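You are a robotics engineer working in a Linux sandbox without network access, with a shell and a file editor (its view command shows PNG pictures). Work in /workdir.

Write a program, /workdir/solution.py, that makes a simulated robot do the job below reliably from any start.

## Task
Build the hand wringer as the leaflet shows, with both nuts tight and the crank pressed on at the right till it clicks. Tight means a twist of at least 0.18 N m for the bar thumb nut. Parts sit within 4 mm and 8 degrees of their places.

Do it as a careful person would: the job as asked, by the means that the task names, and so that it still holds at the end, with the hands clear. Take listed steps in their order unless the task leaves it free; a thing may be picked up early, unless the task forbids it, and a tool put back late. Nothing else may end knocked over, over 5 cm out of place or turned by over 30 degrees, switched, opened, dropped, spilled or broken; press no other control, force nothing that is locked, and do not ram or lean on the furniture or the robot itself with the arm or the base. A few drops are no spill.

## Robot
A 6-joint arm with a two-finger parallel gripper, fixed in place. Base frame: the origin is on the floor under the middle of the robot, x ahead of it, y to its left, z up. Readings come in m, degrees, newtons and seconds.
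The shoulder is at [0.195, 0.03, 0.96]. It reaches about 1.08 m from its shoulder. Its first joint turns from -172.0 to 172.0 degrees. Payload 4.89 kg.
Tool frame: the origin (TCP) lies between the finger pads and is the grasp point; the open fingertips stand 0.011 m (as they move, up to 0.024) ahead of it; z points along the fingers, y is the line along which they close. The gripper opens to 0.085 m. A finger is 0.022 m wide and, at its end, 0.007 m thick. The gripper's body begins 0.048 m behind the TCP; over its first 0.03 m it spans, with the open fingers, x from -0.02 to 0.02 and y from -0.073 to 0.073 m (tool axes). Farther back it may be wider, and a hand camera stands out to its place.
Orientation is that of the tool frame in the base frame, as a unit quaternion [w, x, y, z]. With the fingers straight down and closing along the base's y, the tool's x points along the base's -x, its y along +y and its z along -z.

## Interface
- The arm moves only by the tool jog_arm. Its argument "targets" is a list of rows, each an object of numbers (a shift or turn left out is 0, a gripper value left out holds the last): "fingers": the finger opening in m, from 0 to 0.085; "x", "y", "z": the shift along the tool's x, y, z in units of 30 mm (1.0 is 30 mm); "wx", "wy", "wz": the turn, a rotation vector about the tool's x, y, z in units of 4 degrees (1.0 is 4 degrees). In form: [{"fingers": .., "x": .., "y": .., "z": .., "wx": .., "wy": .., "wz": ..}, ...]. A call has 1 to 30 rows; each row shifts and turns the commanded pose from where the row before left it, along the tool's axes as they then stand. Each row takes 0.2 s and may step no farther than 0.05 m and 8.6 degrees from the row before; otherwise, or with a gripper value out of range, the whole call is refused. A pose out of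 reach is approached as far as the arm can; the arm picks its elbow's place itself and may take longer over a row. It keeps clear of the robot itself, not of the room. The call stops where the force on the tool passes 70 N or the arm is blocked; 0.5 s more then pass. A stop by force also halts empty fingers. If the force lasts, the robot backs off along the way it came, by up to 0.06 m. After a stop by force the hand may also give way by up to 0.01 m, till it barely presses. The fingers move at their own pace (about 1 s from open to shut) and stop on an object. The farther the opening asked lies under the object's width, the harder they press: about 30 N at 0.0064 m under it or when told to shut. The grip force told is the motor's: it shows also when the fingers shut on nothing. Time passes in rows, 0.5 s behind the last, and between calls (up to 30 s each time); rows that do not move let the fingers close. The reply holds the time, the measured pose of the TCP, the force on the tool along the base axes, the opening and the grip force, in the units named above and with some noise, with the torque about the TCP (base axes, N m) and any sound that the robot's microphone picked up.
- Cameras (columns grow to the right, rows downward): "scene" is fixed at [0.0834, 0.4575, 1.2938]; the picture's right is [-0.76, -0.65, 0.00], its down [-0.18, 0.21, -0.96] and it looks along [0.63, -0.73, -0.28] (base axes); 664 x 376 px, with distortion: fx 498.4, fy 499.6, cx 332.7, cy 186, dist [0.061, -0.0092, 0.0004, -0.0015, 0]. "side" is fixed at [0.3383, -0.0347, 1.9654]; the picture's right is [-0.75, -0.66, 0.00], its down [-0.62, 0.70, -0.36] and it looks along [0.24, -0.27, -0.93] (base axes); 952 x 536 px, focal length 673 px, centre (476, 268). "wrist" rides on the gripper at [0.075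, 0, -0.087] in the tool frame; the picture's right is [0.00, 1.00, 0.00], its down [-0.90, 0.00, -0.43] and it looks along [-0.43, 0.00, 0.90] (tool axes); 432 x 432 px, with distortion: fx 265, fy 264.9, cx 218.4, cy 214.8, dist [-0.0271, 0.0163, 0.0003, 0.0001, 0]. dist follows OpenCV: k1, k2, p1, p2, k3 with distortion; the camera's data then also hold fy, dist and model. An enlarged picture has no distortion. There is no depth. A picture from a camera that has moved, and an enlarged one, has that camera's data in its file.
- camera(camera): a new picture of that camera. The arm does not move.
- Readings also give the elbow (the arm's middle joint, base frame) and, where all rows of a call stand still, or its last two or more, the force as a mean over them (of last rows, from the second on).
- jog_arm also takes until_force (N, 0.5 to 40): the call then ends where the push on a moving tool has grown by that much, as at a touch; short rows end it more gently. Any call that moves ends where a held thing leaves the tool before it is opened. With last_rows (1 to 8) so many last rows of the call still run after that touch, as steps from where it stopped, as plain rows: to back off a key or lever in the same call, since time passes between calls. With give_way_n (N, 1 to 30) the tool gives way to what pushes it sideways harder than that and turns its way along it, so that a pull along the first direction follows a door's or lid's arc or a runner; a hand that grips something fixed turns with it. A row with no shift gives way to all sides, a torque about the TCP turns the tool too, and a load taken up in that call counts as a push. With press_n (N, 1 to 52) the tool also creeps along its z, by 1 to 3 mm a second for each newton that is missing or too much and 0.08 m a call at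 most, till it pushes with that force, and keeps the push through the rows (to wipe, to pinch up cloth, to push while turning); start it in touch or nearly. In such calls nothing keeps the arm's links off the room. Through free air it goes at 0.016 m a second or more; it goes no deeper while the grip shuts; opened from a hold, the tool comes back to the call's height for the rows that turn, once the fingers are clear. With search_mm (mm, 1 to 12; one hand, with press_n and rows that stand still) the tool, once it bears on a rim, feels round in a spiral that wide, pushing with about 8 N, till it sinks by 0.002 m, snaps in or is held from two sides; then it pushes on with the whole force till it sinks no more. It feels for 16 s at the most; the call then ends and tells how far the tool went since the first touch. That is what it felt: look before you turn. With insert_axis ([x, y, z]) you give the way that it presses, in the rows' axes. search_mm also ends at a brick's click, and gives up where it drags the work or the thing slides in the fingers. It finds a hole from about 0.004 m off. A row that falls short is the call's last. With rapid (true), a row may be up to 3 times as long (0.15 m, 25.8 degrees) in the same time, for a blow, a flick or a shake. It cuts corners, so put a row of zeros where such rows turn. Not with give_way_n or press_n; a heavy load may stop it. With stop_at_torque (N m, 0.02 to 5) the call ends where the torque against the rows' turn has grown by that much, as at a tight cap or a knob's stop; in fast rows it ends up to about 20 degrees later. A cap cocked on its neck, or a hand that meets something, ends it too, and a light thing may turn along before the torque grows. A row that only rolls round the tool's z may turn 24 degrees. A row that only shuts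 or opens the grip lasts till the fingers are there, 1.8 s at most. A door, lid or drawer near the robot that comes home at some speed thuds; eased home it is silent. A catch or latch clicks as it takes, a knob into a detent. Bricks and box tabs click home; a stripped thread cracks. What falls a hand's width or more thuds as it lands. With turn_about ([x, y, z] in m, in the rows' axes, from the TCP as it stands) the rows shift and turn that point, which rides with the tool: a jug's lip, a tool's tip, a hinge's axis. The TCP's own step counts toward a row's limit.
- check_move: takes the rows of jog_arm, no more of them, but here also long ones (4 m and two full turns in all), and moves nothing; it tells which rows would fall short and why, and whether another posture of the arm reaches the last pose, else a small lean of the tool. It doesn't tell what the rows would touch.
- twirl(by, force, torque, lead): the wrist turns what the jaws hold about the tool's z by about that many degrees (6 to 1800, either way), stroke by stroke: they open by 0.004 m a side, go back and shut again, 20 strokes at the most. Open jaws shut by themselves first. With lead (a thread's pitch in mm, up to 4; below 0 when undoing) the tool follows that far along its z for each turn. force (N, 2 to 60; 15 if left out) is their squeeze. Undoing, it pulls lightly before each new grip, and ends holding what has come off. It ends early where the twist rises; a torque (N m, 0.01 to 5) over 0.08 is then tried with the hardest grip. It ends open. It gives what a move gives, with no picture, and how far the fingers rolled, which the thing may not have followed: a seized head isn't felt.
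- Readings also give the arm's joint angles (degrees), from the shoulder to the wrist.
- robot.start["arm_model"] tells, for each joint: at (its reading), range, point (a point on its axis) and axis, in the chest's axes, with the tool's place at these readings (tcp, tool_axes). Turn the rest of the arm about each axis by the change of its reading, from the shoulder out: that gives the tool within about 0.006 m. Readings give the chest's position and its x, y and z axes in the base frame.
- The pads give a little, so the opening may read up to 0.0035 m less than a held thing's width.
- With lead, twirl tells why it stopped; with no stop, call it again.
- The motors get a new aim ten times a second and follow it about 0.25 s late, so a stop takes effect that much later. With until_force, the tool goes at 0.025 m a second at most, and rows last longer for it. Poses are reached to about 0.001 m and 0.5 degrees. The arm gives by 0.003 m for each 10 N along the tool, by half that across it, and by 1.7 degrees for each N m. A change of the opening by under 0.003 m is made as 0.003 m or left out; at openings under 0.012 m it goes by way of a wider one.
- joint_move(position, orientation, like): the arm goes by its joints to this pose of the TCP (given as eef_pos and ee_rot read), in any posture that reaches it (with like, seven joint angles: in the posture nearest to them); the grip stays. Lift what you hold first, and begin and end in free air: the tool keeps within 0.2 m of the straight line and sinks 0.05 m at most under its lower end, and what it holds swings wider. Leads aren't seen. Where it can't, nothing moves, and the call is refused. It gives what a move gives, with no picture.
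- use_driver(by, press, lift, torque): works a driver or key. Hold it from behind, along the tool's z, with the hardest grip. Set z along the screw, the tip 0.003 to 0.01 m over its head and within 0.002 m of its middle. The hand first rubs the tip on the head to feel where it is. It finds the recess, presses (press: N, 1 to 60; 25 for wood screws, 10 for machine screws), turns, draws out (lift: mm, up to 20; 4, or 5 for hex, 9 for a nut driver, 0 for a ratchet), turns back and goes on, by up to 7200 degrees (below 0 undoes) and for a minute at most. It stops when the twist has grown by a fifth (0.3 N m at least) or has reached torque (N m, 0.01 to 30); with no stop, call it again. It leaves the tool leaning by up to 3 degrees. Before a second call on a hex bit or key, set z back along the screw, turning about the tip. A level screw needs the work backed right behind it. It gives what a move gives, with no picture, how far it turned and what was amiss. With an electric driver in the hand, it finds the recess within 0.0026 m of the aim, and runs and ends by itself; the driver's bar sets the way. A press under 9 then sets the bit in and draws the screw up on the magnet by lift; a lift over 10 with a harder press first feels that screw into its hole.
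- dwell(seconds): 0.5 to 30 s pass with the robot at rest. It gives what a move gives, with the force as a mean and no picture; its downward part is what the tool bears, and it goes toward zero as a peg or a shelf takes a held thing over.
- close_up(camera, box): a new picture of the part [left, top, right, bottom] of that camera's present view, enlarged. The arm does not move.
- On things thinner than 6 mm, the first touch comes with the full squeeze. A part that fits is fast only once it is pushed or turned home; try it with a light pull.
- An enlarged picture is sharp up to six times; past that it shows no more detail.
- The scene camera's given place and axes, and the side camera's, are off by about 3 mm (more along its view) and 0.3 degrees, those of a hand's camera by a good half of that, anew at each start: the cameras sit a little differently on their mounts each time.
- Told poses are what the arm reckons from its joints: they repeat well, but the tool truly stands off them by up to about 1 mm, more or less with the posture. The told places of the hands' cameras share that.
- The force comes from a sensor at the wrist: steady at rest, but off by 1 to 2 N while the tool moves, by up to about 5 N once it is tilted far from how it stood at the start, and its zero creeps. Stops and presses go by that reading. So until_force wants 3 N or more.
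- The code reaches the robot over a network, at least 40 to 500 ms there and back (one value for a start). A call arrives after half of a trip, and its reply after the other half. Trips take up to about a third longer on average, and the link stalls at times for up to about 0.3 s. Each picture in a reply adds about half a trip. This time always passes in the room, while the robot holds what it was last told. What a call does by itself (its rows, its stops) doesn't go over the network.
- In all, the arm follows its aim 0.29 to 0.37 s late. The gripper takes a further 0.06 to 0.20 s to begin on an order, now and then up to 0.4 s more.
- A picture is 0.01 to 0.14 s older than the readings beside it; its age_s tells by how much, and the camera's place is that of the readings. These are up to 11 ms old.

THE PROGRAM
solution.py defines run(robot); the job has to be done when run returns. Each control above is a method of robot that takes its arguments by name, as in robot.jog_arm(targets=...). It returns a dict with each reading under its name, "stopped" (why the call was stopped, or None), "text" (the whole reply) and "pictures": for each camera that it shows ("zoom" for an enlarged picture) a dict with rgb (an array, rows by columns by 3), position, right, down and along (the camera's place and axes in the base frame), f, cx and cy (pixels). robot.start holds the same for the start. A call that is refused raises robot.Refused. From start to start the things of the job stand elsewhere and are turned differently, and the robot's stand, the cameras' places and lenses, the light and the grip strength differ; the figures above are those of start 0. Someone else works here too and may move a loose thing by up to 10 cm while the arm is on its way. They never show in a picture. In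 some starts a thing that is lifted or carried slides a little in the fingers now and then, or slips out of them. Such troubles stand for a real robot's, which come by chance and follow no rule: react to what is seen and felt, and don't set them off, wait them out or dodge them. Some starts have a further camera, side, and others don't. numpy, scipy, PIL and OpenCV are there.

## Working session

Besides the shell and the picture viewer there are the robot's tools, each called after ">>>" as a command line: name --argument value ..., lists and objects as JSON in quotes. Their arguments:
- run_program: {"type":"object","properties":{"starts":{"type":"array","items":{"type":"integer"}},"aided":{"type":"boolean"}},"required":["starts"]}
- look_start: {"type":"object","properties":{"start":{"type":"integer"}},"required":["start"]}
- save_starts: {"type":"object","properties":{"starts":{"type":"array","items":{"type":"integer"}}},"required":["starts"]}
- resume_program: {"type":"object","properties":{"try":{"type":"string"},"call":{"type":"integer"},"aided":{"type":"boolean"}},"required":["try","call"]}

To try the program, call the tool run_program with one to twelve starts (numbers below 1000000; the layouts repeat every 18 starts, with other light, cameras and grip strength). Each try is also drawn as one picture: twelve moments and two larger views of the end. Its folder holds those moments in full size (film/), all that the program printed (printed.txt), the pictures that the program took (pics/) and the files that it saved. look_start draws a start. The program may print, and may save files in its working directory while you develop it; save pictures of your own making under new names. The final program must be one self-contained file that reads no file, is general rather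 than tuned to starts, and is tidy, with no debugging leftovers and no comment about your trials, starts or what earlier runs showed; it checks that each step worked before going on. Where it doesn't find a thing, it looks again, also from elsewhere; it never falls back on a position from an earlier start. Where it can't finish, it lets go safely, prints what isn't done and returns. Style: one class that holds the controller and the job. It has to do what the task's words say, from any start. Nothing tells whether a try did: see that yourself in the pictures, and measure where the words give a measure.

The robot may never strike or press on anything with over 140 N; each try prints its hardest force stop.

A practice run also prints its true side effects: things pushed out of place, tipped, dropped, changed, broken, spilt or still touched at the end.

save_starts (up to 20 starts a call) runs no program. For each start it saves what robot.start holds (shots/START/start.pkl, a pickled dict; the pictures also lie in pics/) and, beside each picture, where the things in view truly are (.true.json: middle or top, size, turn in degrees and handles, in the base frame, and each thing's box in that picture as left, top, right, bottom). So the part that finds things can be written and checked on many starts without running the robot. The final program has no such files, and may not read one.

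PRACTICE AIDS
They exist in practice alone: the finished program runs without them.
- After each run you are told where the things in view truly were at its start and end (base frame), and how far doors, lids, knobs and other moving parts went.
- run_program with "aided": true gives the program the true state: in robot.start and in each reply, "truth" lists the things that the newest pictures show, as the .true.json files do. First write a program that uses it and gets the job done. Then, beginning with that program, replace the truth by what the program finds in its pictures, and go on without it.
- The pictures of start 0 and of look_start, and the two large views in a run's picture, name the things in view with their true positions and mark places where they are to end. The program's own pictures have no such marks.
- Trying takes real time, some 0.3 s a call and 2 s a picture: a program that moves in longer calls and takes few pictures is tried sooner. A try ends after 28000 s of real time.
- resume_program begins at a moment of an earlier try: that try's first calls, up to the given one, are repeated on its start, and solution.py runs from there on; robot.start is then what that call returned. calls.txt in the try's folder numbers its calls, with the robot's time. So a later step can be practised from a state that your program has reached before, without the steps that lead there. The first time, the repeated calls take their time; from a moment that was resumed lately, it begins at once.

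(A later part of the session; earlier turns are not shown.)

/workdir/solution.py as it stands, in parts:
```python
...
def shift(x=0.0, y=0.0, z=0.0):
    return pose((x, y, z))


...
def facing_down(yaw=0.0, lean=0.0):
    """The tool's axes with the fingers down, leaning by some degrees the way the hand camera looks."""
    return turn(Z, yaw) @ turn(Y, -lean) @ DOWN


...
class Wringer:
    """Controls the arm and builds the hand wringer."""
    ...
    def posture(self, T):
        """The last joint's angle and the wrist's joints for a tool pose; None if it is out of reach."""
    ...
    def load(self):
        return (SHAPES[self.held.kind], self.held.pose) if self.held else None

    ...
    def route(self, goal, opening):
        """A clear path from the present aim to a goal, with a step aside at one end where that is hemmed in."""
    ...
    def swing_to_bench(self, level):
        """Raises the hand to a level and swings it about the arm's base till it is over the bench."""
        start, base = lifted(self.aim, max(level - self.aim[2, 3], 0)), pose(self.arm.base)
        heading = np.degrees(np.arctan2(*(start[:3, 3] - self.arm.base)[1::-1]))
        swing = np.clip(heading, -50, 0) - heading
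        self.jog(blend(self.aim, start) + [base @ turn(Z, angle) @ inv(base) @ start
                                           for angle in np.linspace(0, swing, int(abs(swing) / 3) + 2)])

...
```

>>> run_program --starts '[400,401,402,403,404,405,406,407,408,409,410,411]'

```text
start 400: the program ran to its end; ended at 1 s after 1 calls; force stops 0; side effects: none; picture: runs/046_start400/film.png
truly, at the start (base frame, m): drip pan middle [0.393, -0.45, 0.901], turned -135.0 degrees; bearing block middle [0.384, -0.319, 0.905], turned -142.0 degrees; pressure block middle [0.53, -0.24, 0.909], turned -95.0 degrees; bearing block middle [0.45, -0.24, 0.905], turned 6.0 degrees; pressure block middle [0.6, -0.24, 0.909], turned -5.0 degrees; drive roller middle [0.49, -0.08, 0.915], turned -90.0 degrees; pressure roller middle [0.49, -0.16, 0.915], turned -90.0 degrees; top bar middle [0.49, -0.775, 0.905], turned 0.0 degrees; bar thumb nut middle [0.51, -0.716, 0.899], turned -105.0 degrees; bar thumb nut middle [0.677, -0.663, 0.887], turned -14.0 degrees; wringer crank middle [0.361, -0.624, 0.903], turned 47.0 degrees
truly, at the end (base frame, m): drip pan middle [0.393, -0.45, 0.901], turned -135.0 degrees; bearing block middle [0.384, -0.319, 0.905], turned -142.0 degrees; pressure block middle [0.53, -0.24, 0.909], turned -95.0 degrees; bearing block middle [0.45, -0.24, 0.905], turned 6.0 degrees; pressure block middle [0.6, -0.24, 0.909], turned -5.0 degrees; drive roller middle [0.49, -0.08, 0.915], turned -90.0 degrees; pressure roller middle [0.49, -0.16, 0.915], turned -90.0 degrees; top bar middle [0.49, -0.775, 0.905], turned 0.0 degrees; bar thumb nut middle [0.51, -0.716, 0.899], turned -105.0 degrees; bar thumb nut middle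 [0.677, -0.663, 0.887], turned -14.0 degrees; wringer crank middle [0.361, -0.624, 0.903], turned 47.0 degrees
Stopped: the frame was not found. Not done: drip pan, left bearing block, right bearing block, drive roller, pressure roller, left pressure block, right pressure block, top bar, left thumb nut, right thumb nut, crank

start 401: the program ran to its end; ended at 1173 s after 460 calls; force stops 0; side effects: none; picture: runs/046_start401/film.png
truly, at the start (base frame, m): drip pan middle [0.539, -0.444, 0.901], turned 4.0 degrees; bearing block middle [0.35, -0.098, 0.905], turned 122.0 degrees; pressure block middle [0.53, -0.09, 0.909], turned -95.0 degrees; bearing block middle [0.441, -0.132, 0.905], turned 36.0 degrees; pressure block middle [0.6, -0.09, 0.909], turned -5.0 degrees; drive roller middle [0.49, 0.07, 0.915], turned -90.0 degrees; pressure roller middle [0.49, -0.01, 0.915], turned -90.0 degrees; top bar middle [0.444, -0.679, 0.905], turned -167.0 degrees; bar thumb nut middle [0.474, -0.542, 0.899], turned -89.0 degrees; bar thumb nut middle [0.631, -0.596, 0.899], turned 29.0 degrees; wringer crank middle [0.382, -0.494, 0.903], turned 17.0 degrees; hand wringer work board middle [0.49, -0.28, 0.896], turned -90.0 degrees; wringer frame middle [0.55, -0.25, 0.98], turned -90.0 degrees
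truly, at the end (base frame, m): drip pan middle [0.55, -0.249, 0.916], turned -90.0 degrees; bearing block middle [0.551, -0.34, 0.955], turned -90.0 degrees; pressure block middle [0.55, -0.16, 1.029], turned -90.0 degrees; bearing block middle [0.551, -0.16, 0.955], turned 90.0 degrees; pressure block middle [0.55, -0.34, 1.029], turned 90.0 degrees; drive roller middle [0.551, -0.262, 0.962], turned -180.0 degrees; pressure roller middle [0.55, -0.25, 0.999], turned 180.0 degrees; top bar middle [0.551, -0.25, 1.06], turned 90.0 degrees; bar thumb nut middle [0.527, -0.16, 1.065], turned -68.0 degrees; bar thumb nut middle [0.573, -0.34, 1.065], turned -8.0 degrees; wringer crank middle [0.551, -0.385, 0.939], turned -175.0 degrees; wringer frame middle [0.55, -0.25, 0.98], turned -90.0 degrees; hand wringer work board middle [0.49, -0.28, 0.896], turned -90.0 degrees
truly, parts that move: token counter switch turns from 0 (shut) to 40 (open) degrees: -0 at the start, -0 to -0 on the way, -0 at the end; counter zero key slides from 0 (shut) to 3 (open) mm: -0 at the start, -0 to -0 on the way, -0 at the end; token counter weighing pan slides from -2 (shut) to 24 (open) mm: 0 at the start, 0 to 0 on the way, 0 at the end; clothes peg jaw turns from 0 (shut) to 16 (open) degrees: -0 at the start, -0 to -0 on the way, -0 at the end; print key slides from 0 (shut) to 3 (open) mm: -0 at the start, -0 to -0 on the way, -0 at the end

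start 402: the program ran to its end; ended at 1334 s after 531 calls; force stops 0; side effects: none; picture: runs/046_start402/film.png
truly, at the start (base frame, m): drip pan middle [0.427, -0.205, 0.901], turned -87.0 degrees; bearing block middle [0.35, -0.035, 0.905], turned 155.0 degrees; pressure block middle [0.53, -0.04, 0.909], turned -95.0 degrees; bearing block middle [0.45, -0.04, 0.905], turned 6.0 degrees; pressure block middle [0.6, -0.04, 0.909], turned -5.0 degrees; drive roller middle [0.49, 0.12, 0.915], turned -90.0 degrees; pressure roller middle [0.49, 0.04, 0.915], turned -90.0 degrees; top bar middle [0.463, -0.626, 0.905], turned 165.0 degrees; bar thumb nut middle [0.473, -0.475, 0.899], turned -144.0 degrees; bar thumb nut middle [0.631, -0.55, 0.899], turned 45.0 degrees; wringer crank middle [0.382, -0.393, 0.903], turned 56.0 degrees; wringer frame middle [0.55, -0.2, 0.98], turned -90.0 degrees; hand wringer work board middle [0.49, -0.23, 0.896], turned -90.0 degrees; hand wringer leaflet middle [0.75, -0.02, 1.013], turned -90.0 degrees
truly, at the end (base frame, m): drip pan middle [0.55, -0.199, 0.916], turned -90.0 degrees; bearing block middle [0.55, -0.111, 0.955], turned 90.0 degrees; pressure block middle [0.55, -0.111, 1.029], turned -90.0 degrees; bearing block middle [0.55, -0.291, 0.955], turned 90.0 degrees; pressure block middle [0.55, -0.291, 1.029], turned 90.0 degrees; drive roller middle [0.551, -0.212, 0.962], turned 180.0 degrees; pressure roller middle [0.55, -0.2, 0.999], turned -180.0 degrees; top bar middle [0.549, -0.201, 1.06], turned 90.0 degrees; bar thumb nut middle [0.527, -0.11, 1.065], turned -133.0 degrees; bar thumb nut middle [0.573, -0.29, 1.065], turned 61.0 degrees; wringer crank middle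 [0.551, -0.335, 0.939], turned -172.0 degrees; wringer frame middle [0.55, -0.2, 0.98], turned -90.0 degrees; hand wringer work board middle [0.49, -0.23, 0.896], turned -90.0 degrees
truly, parts that move: counter zero key slides from 0 (shut) to 3 (open) mm: -0 at the start, -0 to -0 on the way, -0 at the end; token counter switch turns from 0 (shut) to 40 (open) degrees: -0 at the start, -0 to -0 on the way, -0 at the end; token counter weighing pan slides from -2 (shut) to 24 (open) mm: 0 at the start, 0 to 0 on the way, 0 at the end; clothes peg jaw turns from 0 (shut) to 16 (open) degrees: -0 at the start, -0 to -0 on the way, -0 at the end; ticket printer switch turns from 0 (shut) to 40 (open) degrees: 40 at the start, 40 to 40 on the way, 40 at the end; print key slides from 0 (shut) to 3 (open) mm: -0 at the start, -0 to -0 on the way, -0 at the end

start 403: the program ran to its end; ended at 1198 s after 502 calls; force stops 0; side effects: none; picture: runs/046_start403/film.png
truly, at the start (base frame, m): drip pan middle [0.427, -0.261, 0.901], turned -85.0 degrees; bearing block middle [0.42, -0.132, 0.905], turned -70.0 degrees; pressure block middle [0.566, -0.089, 0.909], turned 31.0 degrees; bearing block middle [0.491, -0.073, 0.905], turned -51.0 degrees; pressure block middle [0.632, -0.09, 0.909], turned 86.0 degrees; drive roller middle [0.54, 0.07, 0.915], turned -90.0 degrees; pressure roller middle [0.54, -0.01, 0.915], turned -90.0 degrees; top bar middle [0.533, -0.675, 0.905], turned -76.0 degrees; bar thumb nut middle [0.534, -0.512, 0.899], turned 33.0 degrees; bar thumb nut middle [0.673, -0.58, 0.899], turned -118.0 degrees; wringer crank middle [0.422, -0.439, 0.903], turned -45.0 degrees; wringer frame middle [0.6,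 -0.25, 0.98], turned -90.0 degrees; hand wringer work board middle [0.54, -0.28, 0.896], turned -90.0 degrees
truly, at the end (base frame, m): drip pan middle [0.6, -0.251, 0.916], turned -90.0 degrees; bearing block middle [0.6, -0.16, 0.955], turned -90.0 degrees; pressure block middle [0.6, -0.34, 1.029], turned 90.0 degrees; bearing block middle [0.6, -0.339, 0.955], turned -90.0 degrees; pressure block middle [0.6, -0.16, 1.028], turned 90.0 degrees; drive roller middle [0.6, -0.262, 0.962], turned 180.0 degrees; pressure roller middle [0.599, -0.25, 0.999], turned 180.0 degrees; top bar middle [0.6, -0.25, 1.06], turned -90.0 degrees; bar thumb nut middle [0.577, -0.16, 1.065], turned 32.0 degrees; bar thumb nut middle [0.623, -0.34, 1.065], turned -131.0 degrees; wringer crank middle [0.6, -0.385, 0.939], turned -175.0 degrees; wringer frame middle [0.6, -0.25, 0.98], turned -90.0 degrees; hand wringer work board middle [0.54, -0.28, 0.896], turned -90.0 degrees
truly, parts that move: counter zero key slides from 0 (shut) to 3 (open) mm: -0 at the start, -0 to -0 on the way, -0 at the end; token counter switch turns from 0 (shut) to 40 (open) degrees: -0 at the start, -0 to -0 on the way, -0 at the end; clothes peg jaw turns from 0 (shut) to 16 (open) degrees: -0 at the start, -0 to -0 on the way, -0 at the end; ticket printer switch turns from 0 (shut) to 40 (open) degrees: 40 at the start, 40 to 40 on the way, 40 at the end; print key slides from 0 (shut) to 3 (open) mm: -0 at the start, -0 to -0 on the way, -0 at the end; token counter weighing pan slides from -2 (shut) to 24 (open) mm: 0 at the start, 0 to 0 on the way, 0 at the end
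The top bar has slipped out of the fingers.

start 404: the program ran to its end; ended at 1343 s after 489 calls; force stops 0; side effects: none; picture: runs/046_start404/film.png
truly, at the start (base frame, m): drip pan middle [0.341, -0.288, 0.901], turned 121.0 degrees; bearing block middle [0.307, -0.125, 0.905], turned -160.0 degrees; pressure block middle [0.48, -0.09, 0.909], turned -95.0 degrees; bearing block middle [0.429, -0.093, 0.905], turned 140.0 degrees; pressure block middle [0.562, -0.076, 0.909], turned 145.0 degrees; drive roller middle [0.44, 0.07, 0.915], turned -90.0 degrees; pressure roller middle [0.44, -0.01, 0.915], turned -90.0 degrees; top bar middle [0.41, -0.691, 0.903], turned -155.0 degrees; bar thumb nut middle [0.442, -0.562, 0.899], turned 15.0 degrees; bar thumb nut middle [0.518, -0.581, 0.899], turned -62.0 degrees; wringer crank middle [0.304, -0.474, 0.903], turned -69.0 degrees
truly, at the end (base frame, m): drip pan middle [0.5, -0.25, 0.916], turned 90.0 degrees; bearing block middle [0.501, -0.16, 0.955], turned 90.0 degrees; pressure block middle [0.5, -0.34, 1.029], turned -90.0 degrees; bearing block middle [0.501, -0.34, 0.955], turned 90.0 degrees; pressure block middle [0.5, -0.16, 1.029], turned -90.0 degrees; drive roller middle [0.501, -0.262, 0.962], turned 180.0 degrees; pressure roller middle [0.5, -0.25, 0.999], turned -180.0 degrees; top bar middle [0.5, -0.25, 1.06], turned -90.0 degrees; bar thumb nut middle [0.477, -0.16, 1.065], turned 22.0 degrees; bar thumb nut middle [0.523, -0.34, 1.065], turned -76.0 degrees; wringer crank middle [0.501, -0.385, 0.939], turned -7.0 degrees; wringer frame middle [0.5, -0.25, 0.98], turned -90.0 degrees; hand wringer work board middle [0.44, -0.28, 0.896],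 turned -90.0 degrees
truly, parts that move: counter zero key slides from 0 (shut) to 3 (open) mm: -0 at the start, -0 to -0 on the way, -0 at the end; token counter switch turns from 0 (shut) to 40 (open) degrees: -0 at the start, -0 to -0 on the way, -0 at the end; moisture meter switch turns from 0 (shut) to 40 (open) degrees: -0 at the start, -0 to -0 on the way, -0 at the end; ticket printer switch turns from 0 (shut) to 40 (open) degrees: 40 at the start, 40 to 40 on the way, 40 at the end; print key slides from 0 (shut) to 3 (open) mm: -0 at the start, -0 to -0 on the way, -0 at the end; token counter weighing pan slides from -2 (shut) to 24 (open) mm: 0 at the start, 0 to 0 on the way, 0 at the end

start 405: the program ran to its end; ended at 1105 s after 465 calls; force stops 0; side effects: none; picture: runs/046_start405/film.png
truly, at the start (base frame, m): drip pan middle [0.387, -0.369, 0.901], turned 128.0 degrees; bearing block middle [0.358, -0.182, 0.905], turned 37.0 degrees; pressure block middle [0.53, -0.14, 0.909], turned -95.0 degrees; bearing block middle [0.478, -0.123, 0.905], turned 130.0 degrees; pressure block middle [0.592, -0.148, 0.909], turned -38.0 degrees; drive roller middle [0.49, 0.02, 0.915], turned -90.0 degrees; pressure roller middle [0.49, -0.06, 0.915], turned -90.0 degrees; top bar middle [0.454, -0.668, 0.905], turned 180.0 degrees; bar thumb nut middle [0.532, -0.605, 0.899], turned 178.0 degrees; bar thumb nut middle [0.631, -0.605, 0.899], turned 151.0 degrees; wringer crank middle [0.513, -0.54, 0.903], turned 6.0 degrees; hand wringer work board middle [0.49, -0.33, 0.896], turned -90.0 degrees; wringer frame middle [0.55, -0.3, 0.98], turned -90.0 degrees
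truly, at the end (base frame, m): drip pan middle [0.55, -0.3, 0.916], turned 90.0 degrees; bearing block middle [0.55, -0.211, 0.955], turned 90.0 degrees; pressure block middle [0.55, -0.391, 1.029], turned -90.0 degrees; bearing block middle [0.55, -0.391, 0.955], turned 90.0 degrees; pressure block middle [0.55, -0.211, 1.029], turned 90.0 degrees; drive roller middle [0.551, -0.312, 0.962], turned 180.0 degrees; pressure roller middle [0.55, -0.3, 0.999], turned 180.0 degrees; top bar middle [0.551, -0.301, 1.06], turned 90.0 degrees; bar thumb nut middle [0.527, -0.21, 1.065], turned 148.0 degrees; bar thumb nut middle [0.573, -0.39, 1.065], turned 173.0 degrees; wringer crank middle [0.551, -0.435, 0.939], turned -8.0 degrees; wringer frame middle [0.55, -0.3, 0.98], turned -90.0 degrees; hand wringer work board middle [0.49, -0.33, 0.896], turned -90.0 degrees
truly, parts that move: counter zero key slides from 0 (shut) to 3 (open) mm: -0 at the start, -0 to -0 on the way, -0 at the end; token counter switch turns from 0 (shut) to 40 (open) degrees: -0 at the start, -0 to -0 on the way, -0 at the end; moisture meter switch turns from 0 (shut) to 40 (open) degrees: -0 at the start, -0 to -0 on the way, -0 at the end; clothes peg jaw turns from 0 (shut) to 16 (open) degrees: -0 at the start, -0 to -0 on the way, -0 at the end; token counter weighing pan slides from -2 (shut) to 24 (open) mm: 0 at the start, 0 to 0 on the way, 0 at the end; ticket printer switch turns from 0 (shut) to 40 (open) degrees: 40 at the start, 40 to 40 on the way, 40 at the end

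start 406: the program ran to its end; ended at 1157 s after 474 calls; force stops 0; side effects: none; picture: runs/046_start406/film.png
truly, at the start (base frame, m): drip pan middle [0.409, -0.38, 0.901], turned 87.0 degrees; bearing block middle [0.392, -0.215, 0.905], turned -61.0 degrees; pressure block middle [0.58, -0.19, 0.909], turned -95.0 degrees; bearing block middle [0.522, -0.182, 0.905], turned 126.0 degrees; pressure block middle [0.65, -0.19, 0.909], turned -5.0 degrees; drive roller middle [0.54, -0.03, 0.915], turned -90.0 degrees; pressure roller middle [0.54, -0.11, 0.915], turned -90.0 degrees; top bar middle [0.464, -0.774, 0.905], turned -96.0 degrees; bar thumb nut middle [0.568, -0.613, 0.899], turned -13.0 degrees; bar thumb nut middle [0.662, -0.755, 0.899], turned -124.0 degrees; wringer crank middle [0.48, -0.555, 0.903], turned 46.0 degrees
truly, at the end (base frame, m): drip pan middle [0.6, -0.35, 0.916], turned 90.0 degrees; bearing block middle [0.601, -0.26, 0.955], turned -90.0 degrees; pressure block middle [0.6, -0.44, 1.029], turned -90.0 degrees; bearing block middle [0.601, -0.44, 0.955], turned 90.0 degrees; pressure block middle [0.6, -0.26, 1.029], turned 90.0 degrees; drive roller middle [0.601, -0.362, 0.962], turned 180.0 degrees; pressure roller middle [0.6, -0.35, 0.999], turned 180.0 degrees; top bar middle [0.6, -0.35, 1.06], turned -90.0 degrees; bar thumb nut middle [0.577, -0.26, 1.065], turned 6.0 degrees; bar thumb nut middle [0.623, -0.44, 1.065], turned -168.0 degrees; wringer crank middle [0.601, -0.485, 0.939], turned -177.0 degrees; wringer frame middle [0.6, -0.35, 0.98], turned -90.0 degrees; hand wringer work board middle [0.54, -0.38, 0.896], turned -90.0 degrees
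truly, parts that move: counter zero key slides from 0 (shut) to 3 (open) mm: -0 at the start, -0 to -0 on the way, -0 at the end; token counter switch turns from 0 (shut) to 40 (open) degrees: -0 at the start, -0 to -0 on the way, -0 at the end; sealer time dial turns from 0 (shut) to 180 (open) degrees: 0 at the start, 0 to 0 on the way, 0 at the end; token counter weighing pan slides from -2 (shut) to 24 (open) mm: 0 at the start, 0 to 0 on the way, 0 at the end; ticket printer switch turns from 0 (shut) to 40 (open) degrees: 40 at the start, 40 to 40 on the way, 40 at the end; print key slides from 0 (shut) to 3 (open) mm: -0 at the start, -0 to -0 on the way, -0 at the end

start 407: the program ran to its end; ended at 1102 s after 477 calls; force stops 0; side effects: none; picture: runs/046_start407/film.png
truly, at the start (base frame, m): drip pan middle [0.495, -0.25, 0.901], turned -87.0 degrees; bearing block middle [0.451, -0.14, 0.905], turned 85.0 degrees; pressure block middle [0.63, -0.09, 0.909], turned -95.0 degrees; bearing block middle [0.559, -0.074, 0.905], turned 46.0 degrees; pressure block middle [0.7, -0.09, 0.909], turned -5.0 degrees; drive roller middle [0.59, 0.07, 0.915], turned -90.0 degrees; pressure roller middle [0.59, -0.01, 0.915], turned -90.0 degrees; top bar middle [0.544, -0.696, 0.903], turned -142.0 degrees; bar thumb nut middle [0.599, -0.54, 0.899], turned 135.0 degrees; bar thumb nut middle [0.659, -0.511, 0.899], turned 87.0 degrees; wringer crank middle [0.476, -0.483, 0.903], turned 47.0 degrees; wringer frame middle [0.65, -0.25, 0.98], turned -90.0 degrees; hand wringer work board middle [0.59, -0.28, 0.896], turned -90.0 degrees; hand wringer leaflet middle [0.85, -0.07, 1.013], turned -90.0 degrees
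truly, at the end (base frame, m): drip pan middle [0.65, -0.251, 0.916], turned -90.0 degrees; bearing block middle [0.65, -0.161, 0.955], turned 90.0 degrees; pressure block middle [0.65, -0.341, 1.029], turned -90.0 degrees; bearing block middle [0.65, -0.341, 0.955], turned 90.0 degrees; pressure block middle [0.65, -0.161, 1.028], turned 90.0 degrees; drive roller middle [0.65, -0.262, 0.962], turned 180.0 degrees; pressure roller middle [0.65, -0.25, 0.999], turned 180.0 degrees; top bar middle [0.65, -0.251, 1.06], turned -90.0 degrees; bar thumb nut middle [0.673, -0.34, 1.065], turned 154.0 degrees; bar thumb nut middle [0.627, -0.16, 1.065], turned 91.0 degrees; wringer crank middle [0.65, -0.385, 0.939], turned -167.0 degrees; wringer frame middle [0.65, -0.25, 0.98], turned -90.0 degrees; hand wringer work board middle [0.59, -0.28, 0.896], turned -90.0 degrees
truly, parts that move: counter zero key slides from 0 (shut) to 3 (open) mm: -0 at the start, -0 to -0 on the way, -0 at the end; token counter switch turns from 0 (shut) to 40 (open) degrees: -0 at the start, -0 to -0 on the way, -0 at the end; clothes peg jaw turns from 0 (shut) to 16 (open) degrees: -0 at the start, -0 to -0 on the way, -0 at the end; ticket printer switch turns from 0 (shut) to 40 (open) degrees: 40 at the start, 40 to 40 on the way, 40 at the end; token counter weighing pan slides from -2 (shut) to 24 (open) mm: 0 at the start, 0 to 0 on the way, 0 at the end

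start 408: the program ran to its end; ended at 1375 s after 596 calls; force stops 0; side effects: none; picture: runs/046_start408/film.png
truly, at the start (base frame, m): drip pan middle [0.445, -0.35, 0.901], turned -87.0 degrees; bearing block middle [0.41, -0.208, 0.905], turned 4.0 degrees; pressure block middle [0.58, -0.19, 0.909], turned -95.0 degrees; bearing block middle [0.485, -0.18, 0.905], turned 131.0 degrees; pressure block middle [0.719, -0.485, 0.892], turned -74.0 degrees; drive roller middle [0.54, -0.03, 0.915], turned -90.0 degrees; pressure roller middle [0.54, -0.11, 0.915], turned -90.0 degrees; top bar middle [0.499, -0.764, 0.905], turned -103.0 degrees; bar thumb nut middle [0.53, -0.629, 0.899], turned -173.0 degrees; bar thumb nut middle [0.739, -0.638, 0.887], turned 178.0 degrees; wringer crank middle [0.479, -0.541, 0.903], turned 103.0 degrees
truly, at the end (base frame, m): drip pan middle [0.601, -0.35, 0.916], turned -90.0 degrees; bearing block middle [0.6, -0.26, 0.955], turned -90.0 degrees; pressure block middle [0.6, -0.26, 1.028], turned -90.0 degrees; bearing block middle [0.6, -0.44, 0.955], turned 90.0 degrees; pressure block middle [0.6, -0.44, 1.028], turned -90.0 degrees; drive roller middle [0.6, -0.362, 0.962], turned 180.0 degrees; pressure roller middle [0.6, -0.35, 0.999], turned 180.0 degrees; top bar middle [0.6, -0.349, 1.06], turned -90.0 degrees; bar thumb nut middle [0.577, -0.26, 1.065], turned -152.0 degrees; bar thumb nut middle [0.623, -0.44, 1.065], turned -163.0 degrees; wringer crank middle [0.6, -0.485, 0.939], turned 179.0 degrees; wringer frame middle [0.6, -0.35, 0.98], turned -90.0 degrees; hand wringer work board middle [0.54, -0.38, 0.896], turned -90.0 degrees
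truly, parts that move: clothes peg jaw turns from 0 (shut) to 16 (open) degrees: -0 at the start, -0 to -0 on the way, -0 at the end; counter zero key slides from 0 (shut) to 3 (open) mm: -0 at the start, -0 to -0 on the way, -0 at the end; token counter switch turns from 0 (shut) to 40 (open) degrees: -0 at the start, -0 to -0 on the way, -0 at the end; ticket printer switch turns from 0 (shut) to 40 (open) degrees: 40 at the start, 40 to 40 on the way, 40 at the end; print key slides from 0 (shut) to 3 (open) mm: -0 at the start, -0 to -0 on the way, -0 at the end
The bearing block has slipped out of the fingers.
The thumb nut has slipped out of the fingers.

start 409: the program ran to its end; ended at 1210 s after 450 calls; force stops 0; side effects: none; picture: runs/046_start409/film.png
truly, at the start (base frame, m): drip pan middle [0.395, -0.3, 0.901], turned -87.0 degrees; bearing block middle [0.368, -0.436, 0.905], turned 136.0 degrees; pressure block middle [0.53, -0.14, 0.909], turned -95.0 degrees; bearing block middle [0.45, -0.14, 0.905], turned 6.0 degrees; pressure block middle [0.6, -0.14, 0.909], turned -5.0 degrees; drive roller middle [0.49, 0.02, 0.915], turned -90.0 degrees; pressure roller middle [0.49, -0.06, 0.915], turned -90.0 degrees; top bar middle [0.509, -0.705, 0.905], turned 142.0 degrees; bar thumb nut middle [0.528, -0.581, 0.899], turned 34.0 degrees; bar thumb nut middle [0.59, -0.59, 0.899], turned -90.0 degrees; wringer crank middle [0.33, -0.538, 0.9], turned -38.0 degrees
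truly, at the end (base frame, m): drip pan middle [0.551, -0.3, 0.916], turned -90.0 degrees; bearing block middle [0.551, -0.21, 0.955], turned 90.0 degrees; pressure block middle [0.55, -0.21, 1.028], turned -90.0 degrees; bearing block middle [0.55, -0.39, 0.955], turned 90.0 degrees; pressure block middle [0.55, -0.39, 1.029], turned 90.0 degrees; drive roller middle [0.551, -0.312, 0.962], turned 180.0 degrees; pressure roller middle [0.549, -0.3, 0.999], turned 180.0 degrees; top bar middle [0.551, -0.3, 1.06], turned 90.0 degrees; bar thumb nut middle [0.527, -0.21, 1.065], turned 40.0 degrees; bar thumb nut middle [0.573, -0.39, 1.065], turned -99.0 degrees; wringer crank middle [0.551, -0.435, 0.939], turned -115.0 degrees; wringer frame middle [0.55, -0.3, 0.98], turned -90.0 degrees; hand wringer work board middle [0.49, -0.33, 0.896], turned -90.0 degrees
truly, parts that move: counter zero key slides from 0 (shut) to 3 (open) mm: -0 at the start, -0 to -0 on the way, -0 at the end; token counter switch turns from 0 (shut) to 40 (open) degrees: -0 at the start, -0 to -0 on the way, -0 at the end; moisture meter switch turns from 0 (shut) to 40 (open) degrees: -0 at the start, -0 to -0 on the way, -0 at the end; ticket printer switch turns from 0 (shut) to 40 (open) degrees: 40 at the start, 40 to 40 on the way, 40 at the end; token counter weighing pan slides from -2 (shut) to 24 (open) mm: 0 at the start, 0 to 0 on the way, 0 at the end

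start 410: the program ran to its end; ended at 1092 s after 445 calls; force stops 0; side effects: none; picture: runs/046_start410/film.png
truly, at the start (base frame, m): drip pan middle [0.345, -0.3, 0.901], turned -87.0 degrees; bearing block middle [0.309, -0.115, 0.905], turned 153.0 degrees; pressure block middle [0.451, -0.135, 0.909], turned 105.0 degrees; bearing block middle [0.4, -0.14, 0.905], turned 6.0 degrees; pressure block middle [0.557, -0.131, 0.909], turned -54.0 degrees; drive roller middle [0.44, 0.02, 0.915], turned -90.0 degrees; pressure roller middle [0.44, -0.06, 0.915], turned -90.0 degrees; top bar middle [0.423, -0.721, 0.905], turned -176.0 degrees; bar thumb nut middle [0.477, -0.628, 0.899], turned -102.0 degrees; bar thumb nut middle [0.615, -0.621, 0.887], turned 29.0 degrees; wringer crank middle [0.356, -0.512, 0.917], turned -75.0 degrees; hand wringer leaflet middle [0.7, -0.12, 1.013], turned -90.0 degrees; wringer frame middle [0.5, -0.3, 0.98], turned -90.0 degrees
truly, at the end (base frame, m): drip pan middle [0.5, -0.3, 0.916], turned -90.0 degrees; bearing block middle [0.5, -0.39, 0.955], turned 90.0 degrees; pressure block middle [0.5, -0.39, 1.029], turned 90.0 degrees; bearing block middle [0.501, -0.21, 0.955], turned 90.0 degrees; pressure block middle [0.5, -0.21, 1.029], turned 90.0 degrees; drive roller middle [0.501, -0.312, 0.962], turned 180.0 degrees; pressure roller middle [0.5, -0.3, 0.999], turned 180.0 degrees; top bar middle [0.5, -0.3, 1.06], turned 90.0 degrees; bar thumb nut middle [0.477, -0.21, 1.065], turned -112.0 degrees; bar thumb nut middle [0.523, -0.39, 1.065], turned -29.0 degrees; wringer crank middle [0.5, -0.435, 0.939], turned -178.0 degrees; wringer frame middle [0.5, -0.3, 0.98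], turned -90.0 degrees; hand wringer work board middle [0.44, -0.33, 0.896], turned -90.0 degrees
truly, parts that move: counter zero key slides from 0 (shut) to 3 (open) mm: -0 at the start, -0 to -0 on the way, -0 at the end; token counter switch turns from 0 (shut) to 40 (open) degrees: -0 at the start, -0 to -0 on the way, -0 at the end; sealer time dial turns from 0 (shut) to 180 (open) degrees: 0 at the start, 0 to 0 on the way, 0 at the end; ticket printer switch turns from 0 (shut) to 40 (open) degrees: 40 at the start, 40 to 40 on the way, 40 at the end; print key slides from 0 (shut) to 3 (open) mm: -0 at the start, -0 to -0 on the way, -0 at the end; token counter weighing pan slides from -2 (shut) to 24 (open) mm: 0 at the start, 0 to 0 on the way, 0 at the end

start 411: the program ran to its end; ended at 1178 s after 470 calls; force stops 0; side effects: none; picture: runs/046_start411/film.png
truly, at the start (base frame, m): drip pan middle [0.498, -0.212, 0.901], turned -90.0 degrees; bearing block middle [0.448, -0.095, 0.905], turned 78.0 degrees; pressure block middle [0.619, -0.099, 0.909], turned -132.0 degrees; bearing block middle [0.55, -0.09, 0.905], turned 6.0 degrees; pressure block middle [0.727, -0.077, 0.909], turned -5.0 degrees; drive roller middle [0.59, 0.07, 0.915], turned -90.0 degrees; pressure roller middle [0.59, -0.01, 0.915], turned -90.0 degrees; top bar middle [0.515, -0.662, 0.905], turned 172.0 degrees; bar thumb nut middle [0.661, -0.533, 0.899], turned 151.0 degrees; bar thumb nut middle [0.683, -0.592, 0.899], turned -112.0 degrees; wringer crank middle [0.451, -0.449, 0.903], turned -14.0 degrees; hand wringer work board middle [0.59, -0.28, 0.896], turned -90.0 degrees; wringer frame middle [0.65, -0.25, 0.98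], turned -90.0 degrees
truly, at the end (base frame, m): drip pan middle [0.65, -0.251, 0.916], turned -90.0 degrees; bearing block middle [0.65, -0.341, 0.955], turned 90.0 degrees; pressure block middle [0.65, -0.161, 1.028], turned -90.0 degrees; bearing block middle [0.65, -0.161, 0.955], turned 90.0 degrees; pressure block middle [0.65, -0.341, 1.029], turned 90.0 degrees; drive roller middle [0.651, -0.262, 0.962], turned -180.0 degrees; pressure roller middle [0.65, -0.251, 0.999], turned -180.0 degrees; top bar middle [0.65, -0.251, 1.06], turned 90.0 degrees; bar thumb nut middle [0.627, -0.16, 1.065], turned 126.0 degrees; bar thumb nut middle [0.673, -0.34, 1.065], turned -110.0 degrees; wringer crank middle [0.651, -0.385, 0.939], turned -7.0 degrees; wringer frame middle [0.65, -0.25, 0.98], turned -90.0 degrees; hand wringer work board middle [0.59, -0.28, 0.896], turned -90.0 degrees
truly, parts that move: counter zero key slides from 0 (shut) to 3 (open) mm: -0 at the start, -0 to -0 on the way, -0 at the end; token counter switch turns from 0 (shut) to 40 (open) degrees: -0 at the start, -0 to -0 on the way, -0 at the end; clothes peg jaw turns from 0 (shut) to 16 (open) degrees: -0 at the start, -0 to -0 on the way, -0 at the end; spray bottle trigger turns from 0 (shut) to 20 (open) degrees: -0 at the start, -0 to -0 on the way, -0 at the end; token counter weighing pan slides from -2 (shut) to 24 (open) mm: 0 at the start, 0 to 0 on the way, 0 at the end; ticket printer switch turns from 0 (shut) to 40 (open) degrees: 40 at the start, 40 to 40 on the way, 40 at the end
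```

```bash
cd /workdir; cat runs/046_start400/calls.txt | cut -c1-600; ls runs/046_start400 shots | head -120 | tr '\n' ' '
```

```text
1 1.2 s jog_arm
runs/046_start400: calls.txt film film.png pics printed.txt solution.py  shots: 0 1 10 1000 1001 1002 1003 1004 1005 1006 1007 1008 1009 1010 1011 1012 1013 1014 1015 1016 1017 1018 1019 1020 1021 1022 1023 1024 1025 1026 1027 1028 1029 1030 1031 1032 1033 1034 1035 1036 1037 1038 1039 1040 1041 1042 1043 1044 1045 1046 1047 1048 1049 1050 1051 1052 1053 1054 1055 1056 1057 1058 1059 11 12 13 14 15 16 17 190 2 208 209 226 244 262 3 4 5 6 7 8 9 
```

>>> save_starts --starts '[400]'

```text
shots/400: start.pkl, pics/000_scene.true.json, pics/000_wrist.true.json, pics/000_side.true.json
```

View /workdir/runs/046_start400/film.png

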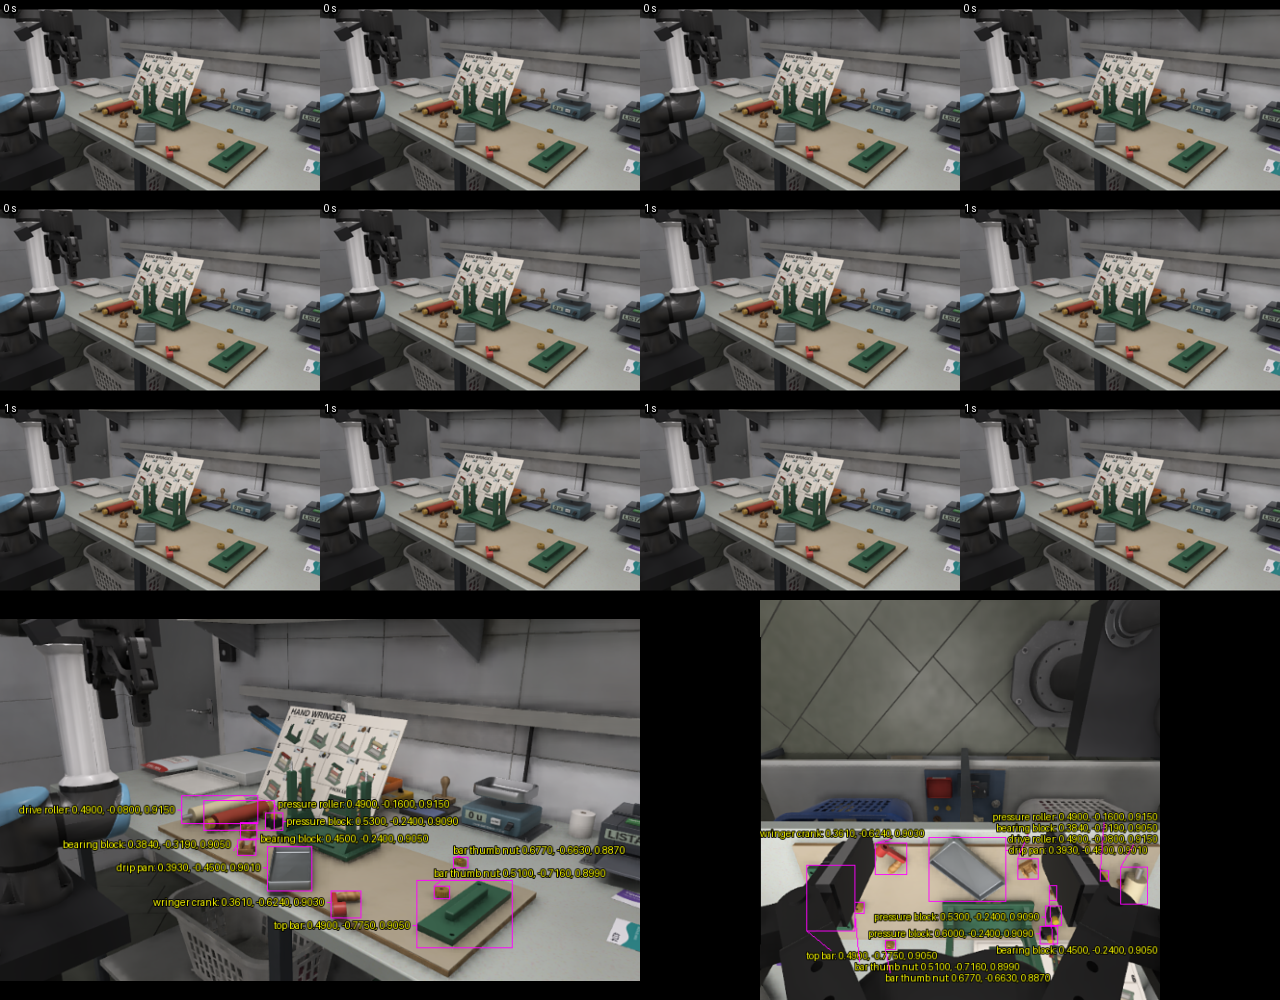

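```bash
cd /workdir; export OMP_NUM_THREADS=1; cat > dev/w1.py <<'EOF'
import pickle,sys,glob
exec(open('/workdir/solution.py').read())
class R: Refused=Exception
for s in sys.argv[1:]:
    r=R(); r.start=pickle.load(open(f'/workdir/shots/{s}/start.pkl','rb'))
    w=Wringer(r)
    def jog(path,fingers=None,**k):
        w.aim=path[-1]; return True
    w.jog=jog
    p0=w.aim[:3,3].copy()
    w.swing_to_bench(1240)
    ok=[w.route(shift(430,y,1240)@facing_down(0,12),85) is not None for y in (-200,-400,0,-550,-300)]
    ok2=[w.posture(shift(430,y,1240)@facing_down(0,12)) is not None for y in (-200,-400,0,-550,-300)]
    d=w.aim[:3,3]-w.arm.base
    print(s,'base',w.arm.base.round(),'tcp',p0.round(),'r',round(np.hypot(*d[:2])),'head',round(np.degrees(np.arctan2(d[1],d[0]))),bool(w.posture(w.aim)),''.join('01'[o] for o in ok),''.join('01'[o] for o in ok2),r.start['joint angles'] if not all(ok) else '')
EOF
python dev/w1.py 400 $(ls shots | sort -n)
```

```text
400 base [ 60.   0. 960.] tcp [  90. -466. 1189.] r 467 head -50 True 11111 11111 
0 base [ 60.   0. 960.] tcp [ 276. -361. 1170.] r 421 head -50 True 11111 11111 
1 base [ 60.   0. 960.] tcp [ 277. -409. 1207.] r 463 head -50 True 11111 11111 
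2 base [ 60.   0. 960.] tcp [ 557.  -66. 1166.] r 501 head -8 True 11111 11111 
3 base [ 60.  -0. 960.] tcp [ 379. -401. 1201.] r 513 head -50 True 11111 11111 
4 base [ 60.  -0. 960.] tcp [ 184. -437. 1247.] r 454 head -50 True 11111 11111 
5 base [ 60.   0. 960.] tcp [ 493.   23. 1222.] r 433 head 0 True 11111 11111 
6 base [ 60.   0. 960.] tcp [ 530.   66. 1215.] r 474 head 0 True 11111 11111 
7 base [ 60.  -0. 960.] tcp [ 557.   63. 1212.] r 501 head 0 True 11111 11111 
8 base [ 60.  -0. 960.] tcp [ 559.   46. 1165.] r 501 head 0 True 11111 11111 
9 base [ 60.   0. 960.] tcp [ 486. -278. 1187.] r 509 head -33 True 11111 11111 
10 base [ 60.  -0. 960.] tcp [ 138. -543. 1236.] r 549 head -50 True 11111 11111 
11 base [ 60.   0. 960.] tcp [ 487. -278. 1164.] r 509 head -33 True 11111 11111 
12 base [ 60.   0. 960.] tcp [ 363. -367. 1165.] r 476 head -50 True 11111 11111 
13 base [ 60.   0. 960.] tcp [ 514. -328. 1166.] r 559 head -36 True 11111 11111 
14 base [ 60.   0. 960.] tcp [ 464.  -99. 1240.] r 415 head -14 True 11111 11111 
15 base [ 60.   0. 960.] tcp [ 476. -298. 1165.] r 511 head -36 True 11111 11111 
16 base [ 60.   0. 960.] tcp [ 507.   46. 1162.] r 449 head 0 True 11111 11111 
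17 base [ 60.   0. 960.] tcp [ 560.    4. 1203.] r 500 head 0 True 11111 11111 
190 base [ 60.   0. 960.] tcp [ 383. -351. 1228.] r 477 head -47 True 11111 11111 
208 base [ 60.   0. 960.] tcp [ 106. -463. 1209.] r 465 head -50 True 11111 11111 
209 base [ 60.   0. 960.] tcp [ 449.  153. 1253.] r 418 head 0 True 11111 11111 
226 base [ 60.   0. 960.] tcp [ 471.  -58. 1260.] r 415 head -8 True 11111 11111 
244 base [ 60.   0. 960.] tcp [ 415. -338. 1208.] r 491 head -44 True 11111 11111 
262 base [ 60.  -0. 960.] tcp [ 463. -103. 1228.] r 416 head -14 True 11111 11111 
400 base [ 60.   0. 960.] tcp [  90. -466. 1189.] r 467 head -50 True 11111 11111 
1000 base [ 60.  -0. 960.] tcp [ 228. -440. 1178.] r 471 head -50 True 11111 11111 
1001 base [ 60.  -0. 960.] tcp [ 440. -134. 1240.] r 403 head -19 True 11111 11111 
1002 base [ 60.   0. 960.] tcp [ 438. -181. 1240.] r 420 head -26 True 11111 11111 
1003 base [ 60.  -0. 960.] tcp [ 541.   21. 1165.] r 482 head 0 True 11111 11111 
1004 base [ 60.   0. 960.] tcp [ 299. -435. 1229.] r 496 head -50 True 11111 11111 
1005 base [ 60.   0. 960.] tcp [ 553.  -92. 1159.] r 502 head -11 True 11111 11111 
1006 base [ 60.   0. 960.] tcp [ 273. -388. 1204.] r 443 head -50 True 11111 11111 
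1007 base [ 60.   0. 960.] tcp [ 315. -464. 1175.] r 529 head -50 True 11111 11111 
1008 base [ 60.   0. 960.] tcp [ 473.  -34. 1250.] r 415 head -5 True 11111 11111 
1009 base [ 60.   0. 960.] tcp [ 330. -371. 1177.] r 459 head -50 True 11111 11111 
1010 base [ 60.   0. 960.] tcp [ 605.  -63. 1164.] r 549 head -7 True 11111 11111 
1011 base [ 60.   0. 960.] tcp [ 512. -252. 1166.] r 517 head -29 True 11111 11111 
1012 base [ 60.   0. 960.] tcp [ 106. -462. 1193.] r 464 head -50 True 11111 11111 
1013 base [ 60.   0. 960.] tcp [ 316. -338. 1172.] r 424 head -50 True 11111 11111 
1014 base [ 60.  -0. 960.] tcp [ 276. -394. 1251.] r 449 head -50 True 11111 11111 
1015 base [ 60.   0. 960.] tcp [ 471.  -55. 1240.] r 415 head -8 True 11111 11111 
1016 base [ 60.   0. 960.] tcp [ 559.  -41. 1201.] r 501 head -5 True 11111 11111 
1017 base [ 60.   0. 960.] tcp [ 355. -314. 1211.] r 431 head -47 True 11111 11111 
1018 base [ 60.  -0. 960.] tcp [ 546.  128. 1218.] r 503 head 0 True 11111 11111 
1019 base [ 60.   0. 960.] tcp [ 421.  164. 1188.] r 397 head 0 True 11111 11111 
1020 base [ 60.   0. 960.] tcp [ 278. -487. 1179.] r 534 head -50 True 11111 11111 
1021 base [ 60.  -0. 960.] tcp [ 203. -391. 1241.] r 417 head -50 True 11111 11111 
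1022 base [ 60.  -0. 960.] tcp [ 501. -251. 1211.] r 508 head -30 True 11111 11111 
1023 base [ 60.   0. 960.] tcp [ 256. -399. 1204.] r 445 head -50 True 11111 11111 
1024 base [ 60.  -0. 960.] tcp [ 286. -401. 1171.] r 460 head -50 True 11111 11111 
1025 base [ 60.   0. 960.] tcp [ 501.   99. 1178.] r 452 head 0 True 11111 11111 
1026 base [ 60.  -0. 960.] tcp [ 490.  170. 1240.] r 462 head 0 True 11111 11111 
1027 base [ 60.   0. 960.] tcp [ 517. -218. 1188.] r 506 head -25 True 11111 11111 
1028 base [ 60.   0. 960.] tcp [ 343. -439. 1188.] r 522 head -50 True 11111 11111 
1029 base [ 60.   0. 960.] tcp [ 395. -177. 1238.] r 379 head -28 True 11111 11111 
1030 base [ 60.   0. 960.] tcp [ 502. -338. 1168.] r 557 head -37 True 11111 11111 
1031 base [ 60.  -0. 960.] tcp [ 298. -369. 1265.] r 439 head -50 True 11111 11111 
1032 base [ 60.   0. 960.] tcp [ 472.  -24. 1196.] r 413 head -3 True 11111 11111 
1033 base [ 60.  -0. 960.] tcp [ 270. -390. 1258.] r 443 head -50 True 11111 11111 
1034 base [ 60.  -0. 960.] tcp [ 456. -326. 1189.] r 513 head -39 True 11111 11111 
1035 base [ 60.   0. 960.] tcp [ 552.  -95. 1185.] r 501 head -11 True 11111 11111 
1036 base [ 60.   0. 960.] tcp [ 554.   29. 1184.] r 495 head 0 True 11111 11111 
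1037 base [ 60.   0. 960.] tcp [ 335. -371. 1183.] r 462 head -50 True 11111 11111 
1038 base [ 60.   0. 960.] tcp [ 472.   46. 1239.] r 415 head 0 True 11111 11111 
1039 base [ 60.   0. 960.] tcp [ 560.   12. 1212.] r 500 head 0 True 11111 11111 
1040 base [ 60.  -0. 960.] tcp [ 444.   33. 1250.] r 386 head 0 True 11111 11111 
1041 base [ 60.   0. 960.] tcp [ 337. -334. 1223.] r 434 head -50 True 11111 11111 
1042 base [ 60.   0. 960.] tcp [ 139. -543. 1233.] r 549 head -50 True 11111 11111 
1043 base [ 60.   0. 960.] tcp [ 258. -363. 1253.] r 414 head -50 True 11111 11111 
1044 base [ 60.   0. 960.] tcp [ 520. -153. 1221.] r 484 head -18 True 11111 11111 
1045 base [ 60.   0. 960.] tcp [ 559.   49. 1198.] r 501 head 0 True 11111 11111 
1046 base [ 60.   0. 960.] tcp [ 467.   86. 1265.] r 416 head 0 True 11111 11111 
1047 base [ 60.   0. 960.] tcp [ 474. -299. 1247.] r 510 head -36 True 11111 11111 
1048 base [ 60.   0. 960.] tcp [ 510.  -62. 1173.] r 454 head -8 True 11111 11111 
1049 base [ 60.   0. 960.] tcp [ 324. -457. 1170.] r 528 head -50 True 11111 11111 
1050 base [ 60.   0. 960.] tcp [ 288. -377. 1230.] r 441 head -50 True 11111 11111 
1051 base [ 60.   0. 960.] tcp [ 420. -371. 1183.] r 517 head -46 True 11111 11111 
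1052 base [ 60.   0. 960.] tcp [ 469.   50. 1215.] r 412 head 0 True 11111 11111 
1053 base [ 60.  -0. 960.] tcp [ 328. -311. 1238.] r 411 head -49 True 11111 11111 
1054 base [ 60.  -0. 960.] tcp [ 475. -297. 1182.] r 510 head -36 True 11111 11111 
1055 base [ 60.   0. 960.] tcp [ 314. -384. 1220.] r 460 head -50 True 11111 11111 
1056 base [ 60.  -0. 960.] tcp [ 544.   80. 1182.] r 490 head 0 True 11111 11111 
1057 base [ 60.   0. 960.] tcp [ 456. -129. 1227.] r 417 head -18 True 11111 11111 
1058 base [ 60.  -0. 960.] tcp [ 522. -205. 1220.] r 505 head -24 True 11111 11111 
1059 base [ 60.   0. 960.] tcp [ 468. -309. 1202.] r 512 head -37 True 11111 11111 
```

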